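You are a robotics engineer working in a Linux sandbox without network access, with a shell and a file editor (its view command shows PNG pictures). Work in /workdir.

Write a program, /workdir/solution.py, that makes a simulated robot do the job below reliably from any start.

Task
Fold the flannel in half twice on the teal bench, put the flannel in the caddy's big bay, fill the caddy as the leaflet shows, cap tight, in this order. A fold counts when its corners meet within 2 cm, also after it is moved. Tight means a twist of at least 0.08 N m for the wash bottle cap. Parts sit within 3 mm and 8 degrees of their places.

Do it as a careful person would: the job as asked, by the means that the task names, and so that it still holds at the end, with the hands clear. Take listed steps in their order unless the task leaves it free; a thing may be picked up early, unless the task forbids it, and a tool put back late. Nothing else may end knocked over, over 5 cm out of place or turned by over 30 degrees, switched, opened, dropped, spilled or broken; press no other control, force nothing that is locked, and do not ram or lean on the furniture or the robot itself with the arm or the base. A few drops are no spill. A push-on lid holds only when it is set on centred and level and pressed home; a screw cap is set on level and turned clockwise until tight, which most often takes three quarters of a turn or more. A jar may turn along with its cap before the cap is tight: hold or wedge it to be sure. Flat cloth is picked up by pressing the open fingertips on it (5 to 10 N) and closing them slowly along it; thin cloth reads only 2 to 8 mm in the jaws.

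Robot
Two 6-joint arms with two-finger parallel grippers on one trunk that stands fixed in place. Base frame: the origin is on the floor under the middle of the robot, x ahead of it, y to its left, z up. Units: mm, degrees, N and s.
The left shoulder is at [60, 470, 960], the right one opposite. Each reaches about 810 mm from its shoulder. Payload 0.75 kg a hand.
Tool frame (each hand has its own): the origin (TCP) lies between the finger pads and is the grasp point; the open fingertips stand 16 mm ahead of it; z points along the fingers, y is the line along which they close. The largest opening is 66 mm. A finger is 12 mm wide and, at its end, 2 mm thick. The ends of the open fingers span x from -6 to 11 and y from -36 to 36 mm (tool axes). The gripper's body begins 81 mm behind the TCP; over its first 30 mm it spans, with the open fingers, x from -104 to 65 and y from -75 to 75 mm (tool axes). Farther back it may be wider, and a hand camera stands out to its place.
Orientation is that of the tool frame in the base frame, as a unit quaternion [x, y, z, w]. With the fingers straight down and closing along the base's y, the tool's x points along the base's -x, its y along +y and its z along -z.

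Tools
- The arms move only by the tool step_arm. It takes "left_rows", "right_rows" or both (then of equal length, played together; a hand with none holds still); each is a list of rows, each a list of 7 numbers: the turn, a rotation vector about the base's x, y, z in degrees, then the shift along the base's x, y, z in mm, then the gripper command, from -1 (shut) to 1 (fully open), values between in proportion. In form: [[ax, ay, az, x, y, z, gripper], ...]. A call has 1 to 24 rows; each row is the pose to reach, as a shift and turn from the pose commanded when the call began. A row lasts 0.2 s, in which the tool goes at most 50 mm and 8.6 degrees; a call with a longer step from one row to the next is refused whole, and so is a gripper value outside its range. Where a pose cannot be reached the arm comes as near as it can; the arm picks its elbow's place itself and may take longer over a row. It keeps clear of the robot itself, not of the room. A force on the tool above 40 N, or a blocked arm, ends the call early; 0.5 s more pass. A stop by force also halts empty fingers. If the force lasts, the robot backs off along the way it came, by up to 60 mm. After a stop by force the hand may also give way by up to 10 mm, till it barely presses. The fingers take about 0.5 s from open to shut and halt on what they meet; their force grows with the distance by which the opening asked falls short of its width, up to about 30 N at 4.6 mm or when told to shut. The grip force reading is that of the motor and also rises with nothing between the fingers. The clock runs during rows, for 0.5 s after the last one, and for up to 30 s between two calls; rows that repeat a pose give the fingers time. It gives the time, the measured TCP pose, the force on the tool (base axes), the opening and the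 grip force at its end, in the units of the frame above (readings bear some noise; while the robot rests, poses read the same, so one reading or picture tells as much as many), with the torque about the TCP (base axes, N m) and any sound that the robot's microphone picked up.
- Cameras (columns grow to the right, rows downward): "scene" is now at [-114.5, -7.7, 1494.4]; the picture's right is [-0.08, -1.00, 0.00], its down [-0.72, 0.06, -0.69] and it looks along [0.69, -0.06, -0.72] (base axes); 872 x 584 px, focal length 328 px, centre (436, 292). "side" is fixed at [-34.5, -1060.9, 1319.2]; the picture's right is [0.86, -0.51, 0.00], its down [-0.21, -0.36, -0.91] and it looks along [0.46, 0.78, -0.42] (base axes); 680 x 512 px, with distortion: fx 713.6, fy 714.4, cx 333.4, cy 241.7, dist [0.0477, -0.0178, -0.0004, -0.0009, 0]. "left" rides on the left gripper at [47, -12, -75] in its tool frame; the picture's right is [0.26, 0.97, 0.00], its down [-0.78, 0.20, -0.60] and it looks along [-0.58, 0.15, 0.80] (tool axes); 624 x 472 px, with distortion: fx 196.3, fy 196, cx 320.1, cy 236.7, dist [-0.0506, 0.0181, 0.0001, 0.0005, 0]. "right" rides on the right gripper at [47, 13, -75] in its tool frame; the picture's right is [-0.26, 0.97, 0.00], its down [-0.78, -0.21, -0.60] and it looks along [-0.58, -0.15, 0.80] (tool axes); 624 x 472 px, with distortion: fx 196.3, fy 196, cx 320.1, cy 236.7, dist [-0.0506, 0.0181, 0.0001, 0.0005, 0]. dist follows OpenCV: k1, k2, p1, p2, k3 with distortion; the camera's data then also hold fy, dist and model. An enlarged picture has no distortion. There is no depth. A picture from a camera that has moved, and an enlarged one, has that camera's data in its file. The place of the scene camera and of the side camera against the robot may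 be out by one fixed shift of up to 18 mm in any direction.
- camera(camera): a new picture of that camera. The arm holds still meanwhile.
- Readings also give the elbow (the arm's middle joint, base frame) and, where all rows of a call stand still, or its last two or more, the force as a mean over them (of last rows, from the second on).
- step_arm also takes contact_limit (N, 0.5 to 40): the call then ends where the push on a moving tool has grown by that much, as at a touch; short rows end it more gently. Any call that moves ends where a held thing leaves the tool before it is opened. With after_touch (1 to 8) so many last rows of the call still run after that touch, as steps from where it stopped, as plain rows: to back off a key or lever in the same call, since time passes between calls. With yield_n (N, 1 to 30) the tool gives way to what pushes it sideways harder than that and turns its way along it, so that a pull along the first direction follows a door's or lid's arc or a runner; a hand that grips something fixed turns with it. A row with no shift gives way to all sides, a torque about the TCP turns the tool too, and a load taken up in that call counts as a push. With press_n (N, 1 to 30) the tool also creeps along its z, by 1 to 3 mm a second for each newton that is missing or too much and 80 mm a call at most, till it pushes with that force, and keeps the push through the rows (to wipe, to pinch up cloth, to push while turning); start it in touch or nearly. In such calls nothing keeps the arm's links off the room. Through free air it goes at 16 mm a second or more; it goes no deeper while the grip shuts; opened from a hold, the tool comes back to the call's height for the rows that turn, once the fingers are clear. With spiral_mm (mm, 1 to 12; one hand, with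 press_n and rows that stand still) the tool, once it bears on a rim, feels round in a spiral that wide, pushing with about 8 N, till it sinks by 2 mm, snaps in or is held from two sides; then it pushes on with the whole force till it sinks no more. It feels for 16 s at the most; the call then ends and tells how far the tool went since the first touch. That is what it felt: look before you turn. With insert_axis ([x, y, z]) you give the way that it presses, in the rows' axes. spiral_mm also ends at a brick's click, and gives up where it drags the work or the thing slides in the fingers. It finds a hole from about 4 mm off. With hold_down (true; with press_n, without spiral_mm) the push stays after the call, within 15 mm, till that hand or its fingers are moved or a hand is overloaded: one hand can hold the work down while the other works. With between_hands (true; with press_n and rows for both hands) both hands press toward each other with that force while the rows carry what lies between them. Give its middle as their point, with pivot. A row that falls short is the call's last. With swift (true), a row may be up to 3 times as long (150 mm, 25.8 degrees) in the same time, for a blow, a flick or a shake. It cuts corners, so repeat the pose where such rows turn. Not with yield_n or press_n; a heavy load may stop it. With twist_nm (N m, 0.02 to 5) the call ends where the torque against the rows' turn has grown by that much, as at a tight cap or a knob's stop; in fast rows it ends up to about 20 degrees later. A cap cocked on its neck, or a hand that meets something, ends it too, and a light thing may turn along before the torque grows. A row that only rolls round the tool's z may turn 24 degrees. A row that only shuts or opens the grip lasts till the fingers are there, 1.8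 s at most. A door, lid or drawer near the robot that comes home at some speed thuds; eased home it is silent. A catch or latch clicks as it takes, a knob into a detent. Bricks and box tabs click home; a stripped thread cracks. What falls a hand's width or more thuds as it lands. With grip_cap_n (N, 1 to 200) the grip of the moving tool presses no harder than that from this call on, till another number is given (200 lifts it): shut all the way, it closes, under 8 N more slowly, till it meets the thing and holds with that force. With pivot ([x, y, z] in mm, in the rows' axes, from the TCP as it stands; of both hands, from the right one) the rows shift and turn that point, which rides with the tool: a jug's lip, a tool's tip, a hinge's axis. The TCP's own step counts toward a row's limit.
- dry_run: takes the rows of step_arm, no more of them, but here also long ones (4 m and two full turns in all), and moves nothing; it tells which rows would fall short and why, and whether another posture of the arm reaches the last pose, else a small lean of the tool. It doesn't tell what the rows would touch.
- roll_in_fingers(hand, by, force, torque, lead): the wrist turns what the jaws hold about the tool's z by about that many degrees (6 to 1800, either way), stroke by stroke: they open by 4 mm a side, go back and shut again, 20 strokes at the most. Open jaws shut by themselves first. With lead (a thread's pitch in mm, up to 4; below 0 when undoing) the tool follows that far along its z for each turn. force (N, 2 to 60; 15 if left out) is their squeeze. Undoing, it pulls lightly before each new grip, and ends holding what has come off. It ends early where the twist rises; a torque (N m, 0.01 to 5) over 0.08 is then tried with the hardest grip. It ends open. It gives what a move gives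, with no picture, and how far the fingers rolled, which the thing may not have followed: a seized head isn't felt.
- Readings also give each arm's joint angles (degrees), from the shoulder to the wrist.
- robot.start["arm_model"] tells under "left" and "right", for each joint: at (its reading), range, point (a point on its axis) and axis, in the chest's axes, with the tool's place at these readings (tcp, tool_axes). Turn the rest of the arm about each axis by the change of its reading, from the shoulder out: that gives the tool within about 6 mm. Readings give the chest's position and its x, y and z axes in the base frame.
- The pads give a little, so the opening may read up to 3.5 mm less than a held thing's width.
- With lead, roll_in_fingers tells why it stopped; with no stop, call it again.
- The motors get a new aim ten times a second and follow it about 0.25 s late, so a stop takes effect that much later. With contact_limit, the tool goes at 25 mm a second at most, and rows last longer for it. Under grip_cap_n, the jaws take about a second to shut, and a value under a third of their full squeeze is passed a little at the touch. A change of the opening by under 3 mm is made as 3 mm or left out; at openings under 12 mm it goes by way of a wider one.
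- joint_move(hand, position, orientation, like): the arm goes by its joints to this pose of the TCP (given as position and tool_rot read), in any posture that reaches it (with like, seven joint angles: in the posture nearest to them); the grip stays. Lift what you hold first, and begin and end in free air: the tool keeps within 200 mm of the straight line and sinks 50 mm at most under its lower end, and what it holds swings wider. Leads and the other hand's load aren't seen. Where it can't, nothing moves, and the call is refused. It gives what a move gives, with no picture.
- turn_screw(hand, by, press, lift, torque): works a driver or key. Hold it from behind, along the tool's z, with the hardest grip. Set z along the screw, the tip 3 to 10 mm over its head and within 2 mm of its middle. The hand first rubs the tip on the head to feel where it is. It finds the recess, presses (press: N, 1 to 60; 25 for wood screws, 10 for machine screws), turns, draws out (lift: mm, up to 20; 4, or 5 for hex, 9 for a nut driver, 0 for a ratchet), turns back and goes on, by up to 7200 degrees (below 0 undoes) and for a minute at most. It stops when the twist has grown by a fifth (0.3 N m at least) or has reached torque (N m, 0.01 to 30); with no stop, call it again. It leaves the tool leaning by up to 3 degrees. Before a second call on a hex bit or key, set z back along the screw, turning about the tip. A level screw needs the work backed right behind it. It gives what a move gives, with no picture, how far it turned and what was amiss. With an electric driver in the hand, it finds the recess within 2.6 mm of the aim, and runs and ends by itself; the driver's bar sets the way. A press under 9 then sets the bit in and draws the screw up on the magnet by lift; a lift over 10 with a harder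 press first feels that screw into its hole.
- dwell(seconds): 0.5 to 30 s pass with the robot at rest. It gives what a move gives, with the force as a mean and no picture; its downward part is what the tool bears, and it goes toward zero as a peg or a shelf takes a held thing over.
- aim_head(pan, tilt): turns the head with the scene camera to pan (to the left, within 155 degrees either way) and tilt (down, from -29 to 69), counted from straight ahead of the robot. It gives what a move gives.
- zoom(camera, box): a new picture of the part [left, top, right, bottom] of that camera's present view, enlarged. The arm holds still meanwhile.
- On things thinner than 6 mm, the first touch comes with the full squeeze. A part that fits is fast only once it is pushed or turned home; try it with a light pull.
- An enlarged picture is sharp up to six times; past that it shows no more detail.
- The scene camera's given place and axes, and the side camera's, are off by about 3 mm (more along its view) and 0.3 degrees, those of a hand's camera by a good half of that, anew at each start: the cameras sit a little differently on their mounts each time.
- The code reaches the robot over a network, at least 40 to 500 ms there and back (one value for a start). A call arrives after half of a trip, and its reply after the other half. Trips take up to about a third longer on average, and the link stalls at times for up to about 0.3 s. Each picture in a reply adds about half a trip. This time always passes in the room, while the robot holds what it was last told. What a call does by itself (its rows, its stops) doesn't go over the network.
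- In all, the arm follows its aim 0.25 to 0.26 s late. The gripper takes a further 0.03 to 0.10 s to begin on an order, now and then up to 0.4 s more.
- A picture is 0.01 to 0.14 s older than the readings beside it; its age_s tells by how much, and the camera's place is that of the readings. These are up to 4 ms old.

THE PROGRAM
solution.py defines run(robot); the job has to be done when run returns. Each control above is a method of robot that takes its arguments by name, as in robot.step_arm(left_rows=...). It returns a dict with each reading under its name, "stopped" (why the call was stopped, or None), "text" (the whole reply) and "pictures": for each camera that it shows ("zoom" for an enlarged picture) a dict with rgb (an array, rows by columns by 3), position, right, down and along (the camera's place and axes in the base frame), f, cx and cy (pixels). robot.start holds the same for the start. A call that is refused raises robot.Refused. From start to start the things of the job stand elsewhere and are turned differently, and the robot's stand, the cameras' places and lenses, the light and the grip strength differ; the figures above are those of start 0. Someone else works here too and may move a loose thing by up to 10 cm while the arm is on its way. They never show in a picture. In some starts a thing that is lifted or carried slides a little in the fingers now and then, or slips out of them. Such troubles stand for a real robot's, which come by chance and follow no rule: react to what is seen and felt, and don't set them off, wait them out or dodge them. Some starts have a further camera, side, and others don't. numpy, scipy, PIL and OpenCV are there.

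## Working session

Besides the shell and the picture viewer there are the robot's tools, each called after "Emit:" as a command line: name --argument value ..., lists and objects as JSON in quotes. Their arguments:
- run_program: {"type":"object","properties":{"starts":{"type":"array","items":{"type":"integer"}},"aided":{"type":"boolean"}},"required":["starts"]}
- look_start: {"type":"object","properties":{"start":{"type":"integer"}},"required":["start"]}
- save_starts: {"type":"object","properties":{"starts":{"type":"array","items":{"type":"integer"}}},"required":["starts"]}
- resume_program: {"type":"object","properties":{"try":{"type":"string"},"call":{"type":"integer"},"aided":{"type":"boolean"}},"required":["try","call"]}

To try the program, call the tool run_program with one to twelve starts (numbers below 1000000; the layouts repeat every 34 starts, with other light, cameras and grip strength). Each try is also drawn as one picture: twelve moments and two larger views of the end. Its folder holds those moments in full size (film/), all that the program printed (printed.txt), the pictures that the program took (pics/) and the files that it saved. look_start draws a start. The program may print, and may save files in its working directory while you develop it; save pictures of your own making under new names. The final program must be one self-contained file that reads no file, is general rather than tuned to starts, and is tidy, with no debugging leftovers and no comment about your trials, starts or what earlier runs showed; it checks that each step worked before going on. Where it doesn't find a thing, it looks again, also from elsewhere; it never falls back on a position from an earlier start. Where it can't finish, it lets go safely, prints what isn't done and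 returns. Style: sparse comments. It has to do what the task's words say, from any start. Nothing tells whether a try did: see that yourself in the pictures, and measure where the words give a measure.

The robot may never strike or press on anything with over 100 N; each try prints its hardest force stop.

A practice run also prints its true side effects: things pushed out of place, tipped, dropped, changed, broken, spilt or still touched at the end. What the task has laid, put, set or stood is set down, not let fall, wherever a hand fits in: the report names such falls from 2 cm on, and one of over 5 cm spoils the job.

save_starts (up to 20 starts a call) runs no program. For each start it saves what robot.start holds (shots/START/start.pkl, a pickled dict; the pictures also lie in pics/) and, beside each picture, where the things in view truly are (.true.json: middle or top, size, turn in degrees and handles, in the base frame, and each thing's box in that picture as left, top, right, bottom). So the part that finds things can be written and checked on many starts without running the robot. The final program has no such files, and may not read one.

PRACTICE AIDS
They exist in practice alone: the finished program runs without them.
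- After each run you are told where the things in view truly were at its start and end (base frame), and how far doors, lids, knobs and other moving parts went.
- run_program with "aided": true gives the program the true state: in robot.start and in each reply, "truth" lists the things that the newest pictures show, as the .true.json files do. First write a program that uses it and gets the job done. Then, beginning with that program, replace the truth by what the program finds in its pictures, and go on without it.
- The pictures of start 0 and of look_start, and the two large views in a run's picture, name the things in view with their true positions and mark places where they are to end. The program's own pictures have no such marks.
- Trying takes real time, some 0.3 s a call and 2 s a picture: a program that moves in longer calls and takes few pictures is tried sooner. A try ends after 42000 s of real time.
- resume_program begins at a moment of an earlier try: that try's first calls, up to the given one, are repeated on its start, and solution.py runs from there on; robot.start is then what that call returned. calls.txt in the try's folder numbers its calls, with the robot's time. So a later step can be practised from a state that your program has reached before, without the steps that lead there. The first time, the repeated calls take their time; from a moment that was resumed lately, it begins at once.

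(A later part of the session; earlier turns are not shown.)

View /workdir/tmp/a.png

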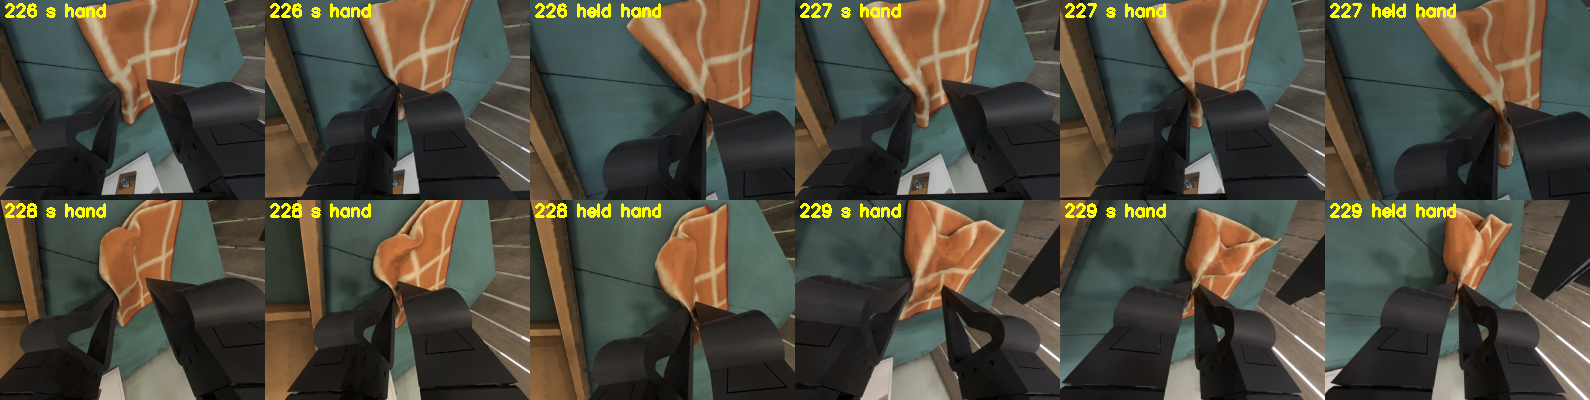

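```bash
cd /workdir && ls src exp dev | head -120 && wc -l src/*.py && cat src/q_fold.py
```

```text
dev:
ba.pkl
ba.py
bays.py
bore.py
cad.py
calls.py
capv.py
cc.py
corners.py
cw.py
dips.py
dry.py
dry2.py
ed.py
eh.sh
em.py
em2.py
ends.py
f1.py
fin.py
fits.py
fl0.py
fl1.py
fl2.py
fl3.py
fs.py
geo0.py
hang.py
harness.py
hem.py
hem2.py
hh.py
hs.py
kb.py
kc.py
kc2.py
kin0.py
kv.py
kv2.py
kv3.py
lay.py
leaf.py
lib.py
mid.py
nose.py
nt.sh
nv.py
ov.py
p0.py
p1.py
p2.py
p3.py
p4.py
p5.py
p6.py
p7.py
p8.py
p9.py
pin.py
pinpath.py
pk.py
q2.py
q3.py
q4.py
q5.py
red.py
red2.py
red3.py
red4.py
rest.py
rg.py
rv.py
sel2.sh
st.py
stag.py
stiff.py
sum.py
t1.py
t2.py
t3.py
t4.py
t5.py
t53.py
t6.py
t_hide.py
tips.py
top.py
var.sh
vg.sh
vh.sh
vo.sh
vs.sh
vt.sh
vw.sh
vx.sh
x.py
zc.py
zp.py
zs.py

exp:
all.py
c1.py
c10.py
c2.py
c3.py
c4.py
c5.py
c6.py
c7.py
c8.py
c9.py
cal.py
common.py
e1.py
e2.py
e3.py
e_base.py
f1.py
   242 src/a_geom.py
   333 src/b_arm.py
   224 src/c_fit.py
   204 src/d_shapes.py
    82 src/e_room.py
    79 src/f_flannel.py
   111 src/m_bench.py
   440 src/p_parts.py
   448 src/q_fold.py
    31 src/y_job.py
     3 src/z_main.py
  2197 total
# ---------------------------------------------------------------- folding

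# For so many layers: the jaws' opening when they are set on the cloth, their push, down to what opening they push,
# and how far from the left and the right edge they stand.
PINCHES = {1: (38, 6, 0, 20, 14), 2: (50, 18, 21, 24, 27)}
# The jaws' opening on the second crease when they clamp all its layers, and when they hold any of it.
FULL_BITE, ANY_BITE = (2.25, 6), (1.2, 14)
SQUARED = 117  # from the second crease to a wall, when the ends of all layers bear against it


def tip_pose(arm, p, yaw=0.0, width=0.0, lean=10.0, dip=0.0):
    """The hand turned to the other one, jaws along yaw, its nearer fingertip at p (z from the bench).
    It leans further, and then tips forward, as far as its reach demands."""
    side = np.sign(arm.shoulder[1])
    for total in np.arange(lean, 85):
        over = min(total, max(lean, 35))
        R = rot(np.cross(toward(yaw), UP) * (dip + total - over) * DEG) @ hand_pose(p, yaw - 90 * side, over)[:3, :3]
        T = pose(p + UP * (BENCH + 6 * np.sin(over * DEG)), R) @ pose((-4, side * width / 2, -TIP))
        if arm.stretch(T) < -8:
            break
    return T


def level_pose(arm, p, facing, lean=0.0, lean_to=None, dip=0.0, width=0.0):
    """The middle between the fingertips at p (z from the bench), or with a width the right one, which dips under the other.
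    The hand leans further if its reach demands."""
    for lean in np.arange(lean, 60, 0.5):
        R = rot(toward(facing) * dip * DEG) @ hand_pose(p, facing, lean, lean_to)[:3, :3]
        T = pose(p + UP * (BENCH + 6 * np.sin(lean * DEG)), R) @ pose((-4, width / 2, -TIP))
        if arm.stretch(T) < -10:
            break
    return T


def above(p, height):
    return np.asarray(p) * (1, 1, 0) + height * UP


class Folding(Parts):
    """Folds the flannel with both hands beside the caddy, and brings it into the bay."""

    def flannel(self):
        """With the hands out of the way: the outline of the flannel on the bench."""
        self.park_both()
        low, high = self.caddy[:3, 3] + vec(-240, 60, 0), self.caddy[:3, 3] + vec(260, 700, 0)
        view = self.scene(box_corners(low, high))
        view.hide(apply(self.caddy, box_corners((-165, -103, 0), (165, 103, RIM))), 2)
        view.hide(apply(self.leaflet, PAGE * (1, 1, 0.94) + 18 * UP), 0)
        points = flannel_points(view, low, high, 2)
        if len(points) < 8000:
            raise Trouble("the flannel was not found")
        outline = Outline(points if len(points) > 70000 else flannel_points(view, low, high, 5))
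        note('outline', outline.corners[:, :2].round().tolist(), 2 * outline.half[:2], outline.yaw); cloth_note(self, view, 'flannel', seen=outline.corners)  #dev
        return outline

    # Hands on the cloth

    def poses(self, points, yaw=0.0, leans=(26, 38), **shape):
        """Poses for the hands at these points. Close together they lean apart."""
        poses = {arm: tip_pose(arm, p, yaw, **shape) for arm, p in points.items()}
        if len(points) == 2 and norm(points[self.left] - points[self.right]) < 200:
            left, right = leans
            poses[self.right] = tip_pose(self.right, points[self.right], yaw, lean=right, **shape)
            lean = np.degrees(np.arcsin(poses[self.right][:3, 2] @ toward(yaw + 90)))
            poses[self.left] = tip_pose(self.left, points[self.left], yaw, lean=left + max(right - lean, -6), **shape)
        return poses

    def move(self, stops, speed, yaw=0.0, trim=False, arms=None, **shape):
        poses = [self.poses(points, yaw, **shape) for points in stops]
        go({arm: [P[arm] for P in poses] for arm in arms or stops[0]}, speed=speed, width=shape.get("width"), trim=trim)

    def hover(self, points, yaw=0.0, **shape):
        for arm, T in self.poses(points, yaw, **shape).items():
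            self.travel(T, arm=arm, width=shape.get("width", 0))

    def press(self, arms, drop, force, tries=5):
        """Lowers the hands by drop and presses down with about this force, until they are raised again."""
        free = {arm: np.clip(arm.value("wrist_force")[2], 1.5, 6) for arm in arms}
        more = dict.fromkeys(arms, force)
        for lower in [drop] + [0] * (tries - 1):
            for arm in more:
                arm.push += more[arm]
            if lower:
                go({arm: [shifted(arm.aim, -UP * lower)] for arm in more}, speed=30)
            else:
                play({arm: ([arm.holding(arm.goal)], arm.grip) for arm in more})
            short = {arm: force + free[arm] - arm.value("wrist_force")[2] for arm in more}
            note('  press', [(a.side, '%.1f push %.1f f %.1f' % (tip_height(a), a.push, force - short[a]), a.value('wrist_force')[:2]) for a in more])  #dev
            more = {arm: max(min(short[arm], force), (580 / norm((arm.aim[:3, 3] - arm.shoulder)[:2])) ** 2)
                    for arm in more if short[arm] > force / 5}
            if not more:
                break

    def tow(self, arm, spot, shift):
        """Pulls the flannel along by a spot near its leading edge, under the shut fingertips."""
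        T = hand_pose(above(spot, BENCH + 2), heading(shift), 20) @ pose((-4, 0, -TIP))
        self.travel(shifted(T, 40 * UP), arm=arm, width=0)
        arm.go(shifted(T, 10 * UP), speed=80)
        self.press([arm], 10, 8)
        arm.go(shifted(arm.aim, shift), speed=40)
        note('  towed', shift, arm.value('wrist_force'), tip_height(arm))  #dev
        arm.go(shifted(arm.aim, 50 * UP), speed=80)

    def slide(self, outline, end, spots, **shape):
        """Drags the flannel to this pose under the shut fingertips, set on these spots of it, without swinging it out."""
        def least(T):
            return apply(T, SQUARE * outline.half).min(0) * vec(1, 1, 0)

        def at(T, height):
            return {arm: above(apply(T, spot), height) for arm, spot in spots.items()}

        change = gap(end, outline.T)
        bound = np.minimum(least(outline.T), least(end))
        path = [nudged(outline.T, change * s) for s in np.linspace(0, 1, int(norm(change * vec(1, 1, 0, 0, 0, 190)) / 25) + 2)]
        path = [shifted(T, np.maximum(bound - least(T), 0)) for T in path]
        self.hover(at(path[0], 40), **shape)
        self.move([at(path[0], 12)], 80, **shape)
        self.press(spots, 11, 5)
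        self.move([at(T, 1) for T in path[1:]], 70, **shape)
        note('  slid', [(a.side, a.value('wrist_force')) for a in spots])  #dev
        self.move([at(path[-1], 50)], 80, **shape)

    def gather(self, arms, force, width=0):
        """Shuts the pressing fingers slowly. From this width on they only brush the cloth."""
        for _ in range(4):
            try:
                set_widths(arms, width, int((arms[0].width - width) / 8) + 1)
                break
            except Stopped:
                if max(arm.width for arm in arms) < width + 5:
                    break
                for arm in arms:
                    arm.grip = arm.grip_for(arm.width)
                self.press(arms, 0, force)
        if width:
            cloth_note(self, self.scene(widened(self.left.aim[None, :3, 3], 160)), 'gathered')  #dev
            for arm in arms:
                arm.push = 0.0
            with suppress(Stopped):
                go({arm: [shifted(arm.T, UP)] for arm in arms}, speed=30)
            note('  raised', [round(tip_height(a), 1) for a in arms], [round(a.value('wrist_force')[2]) for a in arms])  #dev
        for _ in range(2):
            with suppress(Stopped):
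                return set_widths(arms, 0, int(arms[0].width / 8) + 1)

    # The folds

    def pinch_middle(self, outline, layers):
        """Pinches up a ridge across the flannel's middle, with all its layers. Returns the two points that are held,
        or None if the flannel is no longer where the outline has it."""
        yaw, ahead, missing = outline.yaw, toward(outline.yaw), self.hands
        local = apply(inv(outline.T), outline.points)
        across = local[np.abs(local[:, 0]) < 22, 1]
        width, force, ridge, left, right = PINCHES[layers]
        spots = [(0, y, 1.5 * layers) for y in (across.max() - left, across.min() + right)]
        points = dict(zip(self.hands, apply(outline.T, spots)))

        def at(height):
            return {arm: above(p - ahead * width / 2, height) for arm, p in points.items()}

        def holds(arm):
            view = arm.look(widened(points[arm][None], 60))
            lines = [line_near(view, points[arm] + way * 42 * ahead, ahead, 12) for way in (-1, 1)]
            keep_view(view, what='ridge', seen=[p for p in lines if p is not None]); note('  ridge', arm.side, arm.width, [p if p is None else round(float((p - points[arm]) @ ahead), 1) for p in lines])  #dev
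            return 2.5 < arm.width < 8.7 if layers > 1 and arm is self.left else 1.1 < arm.width < 12

        self.hover(at(35), yaw, width=width)
        for attempt in range(4):
            self.move([at(20)], 50, yaw, True, missing, width=width)
            for arm in missing:
                view = arm.look(widened(points[arm][None], 40))
                seen = line_near(view, points[arm], ahead, 18)
                note('  line', arm.side, seen if seen is None else (seen - points[arm]) @ ahead); keep_view(view, what='line', seen=seen)  #dev
                if seen is None and not (attempt or outline.steady):
                    return None
                points[arm] = points[arm] if seen is None else seen
            self.move([at(10)], 40, yaw, True, missing, width=width)
            self.press(missing, 9, force + attempt)
            note('  tips', [(a.side, apply(a.T, (4, 0, TIP)) - points[a]) for a in missing])  #dev
            self.gather(missing, force, ridge)
            cloth_note(self, self.scene(widened(outline.corners, 40)), 'pinched')  #dev
            missing = [arm for arm in missing if not holds(arm)]
            if not missing:
                return points
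            set_widths(missing, width, 2)
        raise Trouble("the flannel could not be pinched up")

    def fold(self, outline, layers):
        """Lifts the flannel by its middle line till both halves hang, and lays it down away from the robot."""
        points = self.pinch_middle(outline, layers)
        if not points:
            return
        apart = norm(points[self.left] - points[self.right])
        x, y = self.place[0], self.place[1] + 32
        x = min(x + 80, self.right.shoulder[0] + np.sqrt(700 ** 2 - (y - self.right.shoulder[1]) ** 2))

        def at(back, height):
            return {self.left: vec(x - back, y + apart, height), self.right: vec(x - back, y, height)}

        self.move([{arm: above(p, height) for arm, p in points.items()} for height in (60, 160)], 80, outline.yaw)
        cloth_note(self, self.scene(widened(outline.corners, 40)), 'lifted')  #dev
        self.move([at(168, 155)], 80)
        checkpoint(self, 'hung%d' % layers)  #dev
        self.move([at(153, 138), at(103, 108), at(55, 64), at(14, 18), at(0, 3 + 3 * layers)], 80)
        set_widths(self.hands, 28, 2)
        self.move([at(-6, 35), at(0, 70)], 60, width=28)
        checkpoint(self, 'fold%d' % layers)  #dev

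    @property
    def place(self):
        """Where the middle of the flannel's right edge is to lie for a fold: beside the caddy, as near as the bench allows."""
        return vec(max(self.caddy[0, 3] - 55, 380), self.caddy[1, 3] + 125, 0)

    def right_reach(self, p):
        return norm((p - self.right.shoulder)[:2])

    def next_move(self, outline, layers):
        """Folds the flannel if it lies right for that, or else draws it there. Halved, it has to lie lengthwise."""
        half, crosswise = HALF / layers, layers > 1 and outline.half[0] < outline.half[1]
        end = flat_pose(self.place[0], self.place[1] + half, -92 * crosswise)
        back = np.clip(305 - min(end[0, 3], outline.T[0, 3] + 99 * crosswise), -110, 0)
        spots = [(back, 120, 0), (back, -125, 0)] if layers == 1 else [(115, 20, 0), (back, -10, 0)]
        spots = dict(zip(self.hands, apply(flat_pose(0, 0, 90 * crosswise, 0), spots)))
        room = outline.corners[1:3, 1].min() - self.place[1] + 5
        pinch = apply(outline.T, (0, -half, 0))
        if self.right_reach(apply(outline.T, spots[self.right])) > 705 and room > 15:
            self.tow(self.left, apply(outline.T, (np.clip(6 * outline.yaw, -50, 90), 22 - outline.half[1], 0)), toward(-90) * room)
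        elif crosswise or abs(outline.yaw) > 10 or pinch[0] < 345 or self.right_reach(pinch) > max(self.right_reach(self.place) + 12, 640):
            self.slide(outline, end, spots)
        else:
            checkpoint(self, 'placed%d' % layers)  #dev
            self.fold(outline, layers)

    def fold_twice(self):
        """Looks at the flannel before each move, and goes by the size that it has."""
        corners = 0
        for _ in range(14):
            outline = self.flannel()
            outline.steady, corners = norm(outline.corners - corners) < 12, outline.corners.copy()
            try:
                if outline.measures(HALF, HALF, 36):
                    return self.square_up()
                if outline.measures(2 * HALF, 2 * HALF + 8, 30):
                    outline.complete()
                    self.next_move(outline, 1)
                elif outline.measures(HALF, 2 * HALF, 32):
                    self.next_move(outline, 2)
                else:
                    raise Trouble("the flannel does not lie flat and square")
            except Stopped:
                self.let_be()
        raise Trouble("the flannel could not be folded")

    # The folded packet

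    @property
    def bay(self):
        return self.caddy @ pose(above(BAY, 0))

    def packet(self):
        """With the hands out of the way: the outline of the folded flannel, in the bay or beside it."""
        self.park_both()
        low, high = self.bay[:3, 3] + vec(-300, -115, 0), self.bay[:3, 3] + vec(135, 450, 0)
        view = self.scene(box_corners(low, high))
        points = flannel_points(view, low, high, 12, 0.65)
        if len(points) < 8000:
            raise Trouble("the flannel was not found")
        outline, red = Outline(points), view.pick(redness(view), view.project(points + 12 * UP))
        view.hide(np.r_[points[::40], points[::40] + 30 * UP], 8)
        self.follow_caddy(view)
        if outline.T[1, 3] > self.bay[1, 3] + 97:
            outline.turn_to_hems(red)
        note('packet', apply(inv(self.bay), outline.corners)[:, :2].round().tolist(), 2 * outline.half[:2], outline.yaw, 45.0); cloth_note(self, view, 'packet', seen=outline.corners)  #dev
        return outline

    def line_up(self, outline, end, within):
        """Slides and turns the packet toward end, by about a quarter turn at the most. False if it lies there."""
        miss = gap(end, outline.T)[[0, 1, 5]] / (1, 1, DEG)
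        if (np.abs(miss) < within).all():
            return False
        turn = miss[2] * (1.11 if abs(miss[2]) < 108 else 0.6)
        way, aside = toward(80 - turn / 2 - outline.yaw), toward(90 - outline.yaw)
        left, right = (size * way / np.abs(way).max() for size in (51, -43))
        right = right + aside * max(self.caddy[1, 3] + 150 - apply(outline.T, right)[1], 0)
        self.slide(outline, flat_pose(*end[:2, 3], outline.yaw + turn), {self.left: left, self.right: right}, leans=(36, 33))
        return True

    def set_on(self, arm, T, width, force=6):
        """Sets the fingertips down from above, and presses."""
        self.travel(shifted(T, 50 * UP), arm=arm, width=width)
        arm.go(shifted(T, 17 * UP), speed=80, trim=True)
        self.press([arm], 17, force, force - 1)

    def knock_up(self, outline, wall):
        """The left hand holds the packet by its second crease. In turns, the right fingertips push its open side in,
        and both take it along till the ends of all layers stand against the wall."""
        left, right = self.hands
        start = outline.folded_corner()
        side = apply(inv(start), outline.points)[:, 0].max()
        narrow, along = min(124, side - 40), apply(inv(wall) @ start, (120, 0, 0))[0]
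        near, away = (wall @ flat_pose(along, -length, 4, 0) @ pose((-120, 0, 0)) for length in (SQUARED, SQUARED + 42))
        stops = [(start, narrow), (start, narrow + 10), (near, narrow + 8), (away, narrow + 8)]
        stops += [(away, narrow - 2), (away, narrow + 8), (near, narrow + 6)]

        def hold(T):
            return level_pose(left, above(apply(T, (84, 38, 0)), 3), heading(T[:3, 1]) + 6, 28)

        def finger(T, width, height=0):
            p = np.minimum(apply(inv(wall) @ T, (width + 3, 112, 0)), (np.inf, -28, 0))
            return tip_pose(right, above(apply(wall, p), height), lean=25, dip=10)

        note('  knock', side, *(inv(wall) @ start)[:2, 3])  #dev
        self.set_on(left, hold(start), 66)
        self.set_on(right, finger(start, side + 10), 0, 2)
        go({left: [hold(T) for T, _ in stops], right: [finger(*stop) for stop in stops]}, speed=30)
        cloth_note(self, self.scene(widened(outline.corners, 90)), 'sided')  #dev
        right.go(finger(near, narrow + 32, 4), finger(near, narrow + 46, 50), speed=50)

    def square_up(self):
        """Brings the packet's corners together on the bench, against the caddy's wall."""
        knocks = 0
        for _ in range(9):
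            outline = self.packet()
            wall = self.caddy @ flat_pose(0, 103, 180, 0)
            if knocks and outline.creases_from(wall)[1] < 143 + 5 * knocks:
                note('squared', outline.creases_from(wall)[1]); checkpoint(self, 'squared')  #dev
                return
            with suppress(Stopped):
                if not self.line_up(outline, flat_pose(max(wall[0, 3] - 60, 400), wall[1, 3] + 106, 180), (25, 40, 15)):
                    checkpoint(self, 'turned')  #dev
                    self.knock_up(outline, wall)
                    knocks += 1
            self.let_be()
        raise Trouble("the flannel's corners could not be brought together")

    # Into the bay

    def scoop(self, outline, steadied, bite):
        """One fingertip goes under the second crease and raises it, and the other one closes on it in the air.
        If steadied, the left hand keeps the packet from giving way. The packet is hauled if the jaws' opening is
        within these bounds, and else laid back. Returns whether the crease was caught at all."""
        arm = self.right if steadied or self.right_reach(outline.T[:3, 3]) < 718 else self.left
        crease = outline.folded_corner(0)

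        def at(inward, height, width):
            p = above(apply(crease, (68, inward, 0)), height)
            return level_pose(arm, p, outline.yaw, 6, outline.yaw + 5, 18, width)

        if steadied:
            self.set_on(self.left, tip_pose(self.left, above(apply(crease, (68, 118, 0)), 2), lean=46), 0)
        self.set_on(arm, at(-12, 0, OPEN), OPEN)
        arm.go(at(19, 0, OPEN), speed=30)
        note('  tips', apply(inv(crease) @ arm.T, (4, -33, TIP)), tip_height(arm))  #dev
        way = np.r_[np.linspace((22, 2, 61), (42, 20, 36), 6), np.linspace((42, 20, 36), (46, 22, 0), 6)]
        arm.follow([at(*stop) for stop in way], width=way[:, 2])
        caught = arm.width > ANY_BITE[0]
        note('  bite', arm.width)  #dev
        if bite[0] < arm.width < bite[1]:
            if steadied:
                self.rise(self.left, 80)
            arm.go(at(55, 50, 0), speed=50)
            note('  crease', arm.width); cloth_note(self, self.scene(widened(outline.corners, 60)), 'scooped')  #dev
            self.haul(arm)
        else:
            arm.follow([at(*stop) for stop in way[::-2]], width=way[::-2, 2])
        return caught

    def haul(self, arm):
        """Draws the packet over the wall by its raised crease, and lays that down in the bay."""
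        for stops in (((-45, 150, 88, 15), (-15, 125, 90, 5), (8, 95, 90, -5), (8, 50, 75, 0)), ((3, 0, 60, 0), (-4, -46, 25, 0), (-4, -60, 12, 0))):
            points = [above(apply(self.bay, (x, y, 0)), height) for x, y, height, _ in stops]
            arm.go(*(level_pose(arm, p, stop[3], 15, arm.bearing(p)) for p, stop in zip(points, stops)), speed=60)
            cloth_note(self, self.scene(widened(points[-1][None] + vec(0, 50, BENCH - 30), 150)), 'hauled')  #dev
        arm.set_width(28, 2)
        arm.go(shifted(arm.aim, 60 * UP), speed=60)

    def drag(self, poses, spot, width):
        """Drags the packet over the bay's floor through these poses, under the open right fingertips set on this spot of it."""
        arm = self.right
        first, *way = (level_pose(arm, above(apply(T, spot), BAY[2] + 3), heading(T[:3, 1]) - 12) for T in poses)
        self.set_on(arm, first, width)
        arm.go(*way, speed=40)
        cloth_note(self, self.scene(widened(arm.aim[None, :3, 3], 140)), 'dragged')  #dev
        arm.go(shifted(arm.aim, 50 * UP), speed=60)

    def into_corner(self, outline, corner, row):
        """Squares the packet in the bay's corner, held this far from its second crease: by turns its open side and its ends."""
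        start = outline.folded_corner()
        free = apply(inv(start), outline.points)[:, 1].max() + 14
        stops = ((172, free, 0), (132, free, -2), (146, free, -1), (146, 111, 2), (146, 132, 0), (128, 132, -2), (137, SQUARED, 1))
        note('  knock', free - 14, *(inv(corner) @ start)[:2, 3])  #dev
        self.drag([start] + [corner @ flat_pose(-x, -y, turn, 0) for x, y, turn in stops], (78, row, 0), 66)

    def stroke_down(self, corner, aside):
        """So far from the far wall, the nearer hand strokes the packet's corners down, and any ruck away from them."""
        arm = self.left if corner[1, 3] > -10 else self.right
        points = [above(apply(corner, (-aside, -y, 0)), BAY[2] + z) for y, z in ((3, 45), (3, 34), (4, 16), (13, 11), (22, 7))]
        first, second, *way = (level_pose(arm, p, arm.bearing(p), 10) for p in points)
        self.park_both()
        cloth_note(self, self.scene(widened(corner[None, :3, 3] - vec(60, 50, 0), 100)), 'knocked')  #dev
        self.travel(first, arm=arm, width=0)
        arm.go(second, speed=40, trim=True)
        arm.go(*way, speed=40, trim=True)
        self.press([arm], 5, 2, 1)
        note('  stroked', arm.side, 180 - tilt_of(arm.T), apply(inv(corner) @ arm.T, (4, 0, TIP)) - (0, 0, BAY[2]))  #dev
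        arm.go(shifted(arm.aim, 50 * UP), speed=60)

    def stow(self):
        """Turns the packet's second crease toward the caddy, brings the packet over the wall and squares it in the bay."""
        scoops, knocks, strokes, caught = 0, 0, 0, True
        for _ in range(22):
            outline = self.packet()
            corner, local = self.bay @ pose((92, 97, 0)), apply(inv(self.bay), outline.points)
            middle, (low, high), over = local.mean(0), np.percentile(local, (1, 99), axis=0), local[local[:, 1] < 85]
            inside = -97 < low[0] < -25 and -99 < low[1] and high[1] < 101
            squared = inside and knocks and (outline.creases_from(corner) < (147 + 3 * knocks, 129 + 2 * knocks)).all()
            raised = (local @ vec(1, 1, 0)).max() > 201  # a corner that rides up the walls shows beyond them
            note('  top corner', (local @ vec(1, 1, 0)).max(), squared)  #dev
            if squared and (strokes > 1 or not raised):
                note('stowed', outline.creases_from(corner), low, high); checkpoint(self, 'stowed')  #dev
                return
            with suppress(Stopped):
                if squared:
                    strokes += 1
                    self.stroke_down(corner, 7 + 4 * strokes)
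                elif inside:
                    checkpoint(self, 'inside')  #dev
                    self.into_corner(outline, corner, 42 + 16 * (knocks % 2))
                    self.stroke_down(corner, 15)
                    knocks += 1
                elif len(over) > 1500:
                    self.drag([self.bay @ pose(middle), self.bay], over.mean(0) - middle, 30)
                elif scoops > 4:
                    break
                elif not self.line_up(outline, flat_pose(max(self.caddy[0, 3] - 85, 350), self.caddy[1, 3] + 222, 32), (18, 12, 12)):
                    checkpoint(self, 'beside')  #dev
                    scoops += 1
                    caught = self.scoop(outline, not caught, FULL_BITE if scoops < 3 else ANY_BITE)
            self.let_be()
        raise Trouble("the flannel could not be brought into the bay")

    def let_be(self):
        """Opens the hands that pinch the flannel, close over it, and raises them."""
        for arm in self.hands:
            if arm.width < 20 and arm.aim[2, 3] < BENCH + 130:
                arm.go(shifted(arm.aim, UP * min(BENCH + 42 - arm.aim[2, 3], 0)), speed=50)
                arm.set_width(46, 2)
            self.rise(arm, 80)
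```

```bash
cd /workdir && cat exp/z_base.py; cat exp/f8.py; cat src/z_main.py
```

```text
def revive(job):
    for arm in job.hands:
        arm.take(job.robot.start); arm.grip = arm.grip_for(arm.width if arm.width > 12 else 0); arm.rest(); arm.sync()
def peek(job, what):
    c = apply(job.bay, (92, 97, 0))
    v = job.scene(widened(c[None] + vec(-60, -50, 0), 100))
    keep_view(v, what=what)
    f = true_thing(job.robot, 'flannel'); b = true_thing(job.robot, "caddy's big bay")
    if b: job.tb = np.array(b[0]['top']) + (92, 97, 0)
    if f:
        P = np.array(f[0]['own_corners']) - job.tb
        note('PEEK', what, np.round(P[[0, 3, 2, 1]]).astype(int).tolist(), 'top', f[0]['top_z'] - 748, 'max %.0f' % np.linalg.norm(P[:, None] - P[None], axis=2).max())
def logged_drag(job):
    def drag(poses, spot, width):
        arm = job.right
        first, *way = (level_pose(arm, above(apply(T, spot), BAY[2] + 3), heading(T[:3, 1]) - 12) for T in poses)
        job.set_on(arm, first, width); peek(job, 'on')
        for k, T in enumerate(way):
            arm.go(T, speed=40); peek(job, 's%d' % k)
        arm.go(shifted(arm.aim, 50 * UP), speed=60)
    job.drag = drag
def guarded(job, outline, row, before, after, at=(-18, -26), high=10, log=True):
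    left, right = job.hands
    corner = job.bay @ pose((92, 97, 0))
    start = outline.folded_corner()
    free = apply(inv(start), outline.points)[:, 1].max() + 14
    hold = lambda T: level_pose(right, above(apply(T, (78, row, 0)), BAY[2] + 3), heading(T[:3, 1]) - 12)
    def way(stops, tag):
        Ts = [hold(corner @ flat_pose(-x, -(y if y > 50 else free + y), turn, 0)) for x, y, turn in stops]
        if not log: return right.go(*Ts, speed=40)
        for k, T in enumerate(Ts):
            right.go(T, speed=40); peek(job, '%s%d' % (tag, k))
            note('   lag', gap(T, right.T)[:3], right.value('wrist_force'))
    job.set_on(right, hold(start), 66)
    way(before, 'b')
    if at:
        G = tip_pose(left, above(apply(corner, (*at, 0)), BAY[2] + high), lean=30)
        note('guard', left.stretch(G), 180 - tilt_of(G))
        job.travel(shifted(G, 40 * UP), arm=left, width=0)
        left.go(shifted(G, 10 * UP), speed=60, trim=True)
        left.go(G, speed=30, trim=True)
        note('guard tip', tip_height(left) - BAY[2], apply(inv(corner) @ left.T, (4, 0, TIP)))
        if log: peek(job, 'guard')
    way(after, 's')
    job.let_be2()
def let_be2(job):
    for arm in job.hands:
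        if arm.aim[2, 3] < BENCH + 60: arm.go(arm.raised(arm.aim, 80), speed=60)
Job.let_be2 = let_be2
def corners(job, what, view=None):
    f = true_thing(job.robot, 'flannel')
    if f:
        P = np.array(f[0]['own_corners'])
        note('CORN', what, np.round(P[[0, 3, 2, 1]] - (0, 0, BENCH)).astype(int).tolist(), 'top', f[0]['top_z'] - BENCH, 'max %.0f' % np.linalg.norm(P[:, None] - P[None], axis=2).max())
def scoop2(job, arm, outline, along=68, dip=18, pin=None, deep=19, ends=((42, 20, 36), (46, 22, 0)), dip2=None, log=True):
    crease = outline.folded_corner(0)
    other = job.left if arm is job.right else job.right
    def at(inward, height, width, dip=dip):
        p = above(apply(crease, (along, inward, 0)), height)
        return level_pose(arm, p, outline.yaw, 6, outline.yaw + 5, dip, width)
    def look(what):
        if not log: return
        c = above(apply(crease, (along, 25, 0)), BENCH + 10)
        keep_view(arm.look(widened(c[None], 55)), what=what + ' hand')
        keep_view(job.scene(widened(c[None], 110)), what=what); corners(job, what)
    if pin:
        job.set_on(other, tip_pose(other, above(apply(crease, (along, pin, 0)), 2), lean=40), 0, 4)
    job.set_on(arm, at(-12, 0, OPEN), OPEN, 2)
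    arm.go(at(deep, 0, OPEN), speed=30)
    note('  tips', apply(inv(crease) @ arm.T, (4, -33, TIP)), tip_height(arm))
    d2 = dip if dip2 is None else dip2
    way = np.linspace((deep + 3, 2, 61, dip), (*ends[0], d2), 6)
    way = np.r_[way, np.linspace((*ends[0], d2), (*ends[1], d2), 6)]
    arm.follow([at(*stop) for stop in way], width=way[:, 2])
    if pin: job.rise(other, 80)
    arm.go(at(55, 50, 0, d2), speed=50); look('held')
    note('  crease', arm.width)
    return arm.width > 1.2
def nip(job, arm, outline, along=72, out=-10, W=38, dip=4, force=6):
    crease = outline.folded_corner(0)
    def at(inward, height, width, dip=dip):
        p = above(apply(crease, (along, inward, 0)), height)
        return level_pose(arm, p, outline.yaw, 6, outline.yaw + 5, dip, width)
    def look(what):
        c = above(apply(crease, (along, 25, 0)), BENCH + 10)
        keep_view(arm.look(widened(c[None], 55)), what=what + ' hand')
        keep_view(job.scene(widened(c[None], 110)), what=what); corners(job, what)
    job.set_on(arm, at(out, 0, W), W, force); look('on')
    job.gather([arm], force); look('shut')
    note('  pinch', arm.width)
    arm.go(at(20, 22, 0, 10), at(45, 50, 0, 18), speed=50); look('held')
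    note('  crease', arm.width)
    return arm.width > 1.2
def tuck(job, outline, along=105, way=((88, 22, 9), (70, 20, 9), (52, 16, 9)), log=True):
    arm = job.right
    corner = job.bay @ pose((92, 97, 0))
    x = apply(inv(corner) @ outline.folded_corner(), (along, 80, 0))[0]
    def at(drive, guard, high):
        width = drive - guard
        return level_pose(arm, above(apply(corner, (x, -drive, 0)), BAY[2] + 2), 0, 10, None, np.degrees(np.arcsin((high - 2) / width)), width)
    job.set_on(arm, at(*way[0]), way[0][0] - way[0][1], 4); peek(job, 'on')
    def tips(): note('   tips', [apply(inv(corner) @ arm.T, (4, s * arm.width / 2, TIP)) - (0, 0, BAY[2]) for s in (-1, 1)], 'lean', 180 - tilt_of(arm.T), arm.value('wrist_force'))
    tips()
    for a, b in zip(way, way[1:]):
        w = np.linspace(a, b, 5)[1:]
        arm.follow([at(*s) for s in w], width=w[:, 0] - w[:, 1]); peek(job, 't'); tips()
    keep_view(arm.look(widened(apply(corner, (-30, -30, 15))[None], 60)), what='hand')
    arm.go(shifted(arm.aim, 50 * UP), speed=60)
def guarded1(job, outline, row=42, at=(-26, -23), first=(20, 44), lift=9, log=True):
    left, right = job.hands
    corner = job.bay @ pose((92, 97, 0))
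    start = outline.folded_corner()
    free = apply(inv(start), outline.points)[:, 1].max() + 14
    hold = lambda T: level_pose(right, above(apply(T, (78, row, 0)), BAY[2] + 3), heading(T[:3, 1]) - 6, 20)
    def way(stops, tag):
        right.go(*[hold(corner @ flat_pose(-x, -y, turn, 0)) for x, y, turn in stops], speed=40)
        if log: peek(job, tag)
    job.set_on(right, hold(start), 66)
    way(((172, free, 0), (132, free, -2), (146, free, -1), (146, free - first[0], 0)), 'placed')
    job.set_on(left, tip_pose(left, above(apply(corner, (*at, 0)), BAY[2] + 3), yaw=20, lean=35), 0, 2)
    note('guard tip', 180 - tilt_of(left.T), apply(inv(corner) @ left.T, (4, 0, TIP)) - (0, 0, BAY[2]))
    way(((146, free - first[1], 1),), 'ruck')
    left.go(shifted(left.aim, lift * UP), speed=40)
    note('guard tip', apply(inv(corner) @ left.T, (4, 0, TIP)) - (0, 0, BAY[2]))
    if log: peek(job, 'lifted')
    way(((146, 111, 2),), 'deep')
    way(((146, 132, 0), (128, 132, -2), (137, SQUARED, 1)), 'last')
    job.let_be2()
def guarded1b(job, outline, row=42, at=(-40, -20), first=(20, 44), log=True):
    left, right = job.hands
    corner = job.bay @ pose((92, 97, 0))
    start = outline.folded_corner()
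    free = apply(inv(start), outline.points)[:, 1].max() + 14
    hold = lambda T: level_pose(right, above(apply(T, (78, row, 0)), BAY[2] + 3), heading(T[:3, 1]) - 6, 20)
    def way(stops, tag):
        right.go(*[hold(corner @ flat_pose(-x, -y, turn, 0)) for x, y, turn in stops], speed=40)
        if log: peek(job, tag)
    job.set_on(right, hold(start), 66)
    way(((168, free, 0), (168, free - first[0], 0)), 'placed')
    job.set_on(left, tip_pose(left, above(apply(corner, (*at, 0)), BAY[2] + 3), yaw=20, lean=35), 0, 2)
    note('guard tip', 180 - tilt_of(left.T), apply(inv(corner) @ left.T, (4, 0, TIP)) - (0, 0, BAY[2]))
    way(((168, free - first[1], 0),), 'ruck')
    left.go(shifted(left.aim, vec(0, 20, 50)), speed=40)
    way(((168, free - 8, 0),), 'lifted')
    way(((168, 111, 2),), 'deep')
    way(((160, 132, 0), (128, 132, -2), (137, SQUARED, 1)), 'last')
    job.let_be2()
def guarded2(job, outline, row=42, at=(-24, -18), first=36, log=True):
    left, right = job.hands
    corner = job.bay @ pose((92, 97, 0))
    start = outline.folded_corner()
    free = apply(inv(start), outline.points)[:, 1].max() + 14
    note('free', free)
    hold = lambda T: level_pose(right, above(apply(T, (78, row, 0)), BAY[2] + 3), heading(T[:3, 1]) - 6, 20)
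    def way(stops, tag):
        right.go(*[hold(corner @ flat_pose(-x, -y, turn, 0)) for x, y, turn in stops], speed=40)
        if log: peek(job, tag)
    def pat():
        G = tip_pose(left, above(apply(corner, (*at, 0)), BAY[2] + 3), yaw=20, lean=35)
        job.travel(shifted(G, vec(0, 12, 42)), arm=left, width=0)
        left.go(shifted(G, vec(0, 8, 22)), shifted(G, 12 * UP), speed=50, trim=True)
        job.press([left], 12, 2, 1)
        note('guard tip', 180 - tilt_of(left.T), apply(inv(corner) @ left.T, (4, 0, TIP)) - (0, 0, BAY[2]))
        left.go(shifted(left.aim, vec(0, 8, 40)), speed=60)
        if log: peek(job, 'lifted')
    job.set_on(right, hold(start), 66)
    way(((172, free, 0), (132, free, -2), (146, free, -1), (146, free - first, 1)), 'placed')
    pat()
    way(((146, 111, 2),), 'deep')
    way(((146, 132, 0), (128, 132, -2), (137, SQUARED, 1)), 'last')
    pat()
    job.let_be2()
def wipe(job, x=-22, arm=None, way=((-4, 45), (-6, 26), (-16, 14), (-20, 8))):
    corner = job.bay @ pose((92, 97, 0))
    arm = arm or min(job.hands, key=lambda arm: norm(apply(corner, (x, 10, 0)) - arm.shoulder))
    def at(y, z):
        p = above(apply(corner, (x, y, 0)), BAY[2] + z)
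        return level_pose(arm, p, arm.bearing(p), 10)
    job.travel(at(*way[0]), arm=arm, width=0)
    arm.go(at(way[0][0], 36), speed=40, trim=True)
    arm.go(*(at(*s) for s in way[1:]), speed=40, trim=True)
    job.press([arm], 5, 2, 1)
    note('wipe tip', arm.side, 180 - tilt_of(arm.T), apply(inv(corner) @ arm.T, (4, 0, TIP)) - (0, 0, BAY[2]))
    peek(job, 'wiped')
    arm.go(shifted(arm.aim, 50 * UP), speed=60)
def tent(job, outline, along=68, way=((-8, 0, 44), (0, 2, 28), (8, 7, 0)), dip=12, haul=True):
    arm = job.left if job.right_reach(outline.T[:3, 3]) > 718 else job.right
    crease = outline.folded_corner(0)
    def at(inward, height, width, dip=dip):
        p = above(apply(crease, (along, inward, 0)), height)
        return level_pose(arm, p, outline.yaw, 6, outline.yaw + 5, dip, width)
    def look(what):
        c = above(apply(crease, (along, 25, 0)), BENCH + 10)
        keep_view(arm.look(widened(c[None], 55)), what=what + ' hand'); corners(job, what)
        note('   tips', [apply(inv(crease) @ arm.T, (4, s * arm.width / 2, TIP)) for s in (-1, 1)])
    job.set_on(arm, at(*way[0]), way[0][2], 2); look('on')
    w = np.concatenate([np.linspace(a, b, 5)[1:] for a, b in zip(way, way[1:])])
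    arm.follow([at(*stop) for stop in w], width=w[:, 2]); look('shut')
    note('  pinch', arm.width)
    arm.go(at(25, 25, 0), at(50, 50, 0, 18), speed=50); look('held')
    note('  crease', arm.width)
    if haul and arm.width > 1.2: job.haul(arm)
def nip2(job, outline, along=68, out=-8, W=62, dip=2, force=14, ridge=21):
    arm = job.left if job.right_reach(outline.T[:3, 3]) > 718 else job.right
    crease = outline.folded_corner(0)
    def at(inward, height, width, dip=dip):
        p = above(apply(crease, (along, inward, 0)), height)
        return level_pose(arm, p, outline.yaw, 6, outline.yaw + 5, dip, width)
    def look(what):
        c = above(apply(crease, (along, 25, 0)), BENCH + 10)
        keep_view(arm.look(widened(c[None], 55)), what=what + ' hand'); corners(job, what)
        note('   tips', [apply(inv(crease) @ arm.T, (4, s * arm.width / 2, TIP)) for s in (-1, 1)])
    job.set_on(arm, at(out, 0, W), W, force); look('on')
    job.gather([arm], force, ridge); look('shut')
    note('  pinch', arm.width)
    arm.go(at(35, 25, 0, 10), at(60, 50, 0, 18), speed=50); look('held')
    note('  crease', arm.width)
    if arm.width > 1.2: job.haul(arm)
def scoop3(job, outline, along=68, dip=8, dip2=20, force=10, lean=2, deep=19):
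    arm = job.left if job.right_reach(outline.T[:3, 3]) > 718 else job.right
    crease = outline.folded_corner(0)
    def at(inward, height, width, dip=dip):
        p = above(apply(crease, (along, inward, 0)), height)
        return level_pose(arm, p, outline.yaw, lean, outline.yaw + 5, dip, width)
    job.set_on(arm, at(-14, 0, OPEN), OPEN, force)
    arm.go(at(deep, 0, OPEN), speed=30)
    note('  tips', apply(inv(crease) @ arm.T, (4, -33, TIP)), tip_height(arm), (inv(crease) @ arm.T)[:3, 2])
    way = np.r_[np.linspace((deep + 3, 2, 61, dip), (42, 20, 36, dip2), 6), np.linspace((42, 20, 36, dip2), (46, 22, 0, dip2), 6)]
    arm.follow([at(*stop) for stop in way], width=way[:, 2])
    arm.go(at(55, 50, 0, dip2), speed=50)
    c = above(apply(crease, (along, 45, 0)), BENCH + 30)
    keep_view(arm.look(widened(c[None], 55)), what='held hand'); corners(job, 'held')
    note('  crease', arm.width)
    if arm.width > 1.2: job.haul(arm)
def scoop4(job, outline, along=68, dip=30, force=6, lean=6, stops=((4, 0, 66), (20, 8, 36), (24, 10, 0))):
    arm = job.left if job.right_reach(outline.T[:3, 3]) > 718 else job.right
    crease = outline.folded_corner(0)
    def at(inward, height, width):
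        p = above(apply(crease, (along, inward, 0)), height)
        return level_pose(arm, p, outline.yaw, lean, outline.yaw + 5, dip, width)
    def look(what):
        c = above(apply(crease, (along, 25, 0)), BENCH + 15)
        keep_view(arm.look(widened(c[None], 50)), what=what + ' hand'); corners(job, what)
        note('   tips', [apply(inv(crease) @ arm.T, (4, s * arm.width / 2, TIP)) for s in (-1, 1)])
    job.set_on(arm, at(-14, 0, OPEN), OPEN, force)
    arm.go(at(*stops[0]), speed=30); arm.push = 0.0
    for a, b in zip(stops, stops[1:]):
        way = np.linspace(a, b, 7)[1:]
        arm.follow([at(*stop) for stop in way], width=way[:, 2]); look('s')
    arm.go(at(50, 50, 0), speed=50); look('held')
    note('  crease', arm.width)
    if arm.width > 1.2: job.haul(arm)
def experiment(job):
    steps = job.steps()
    job.do(steps[job.caddy is not None:3])
def run(robot):
    job = Job(robot)
    job.do(job.steps())
```

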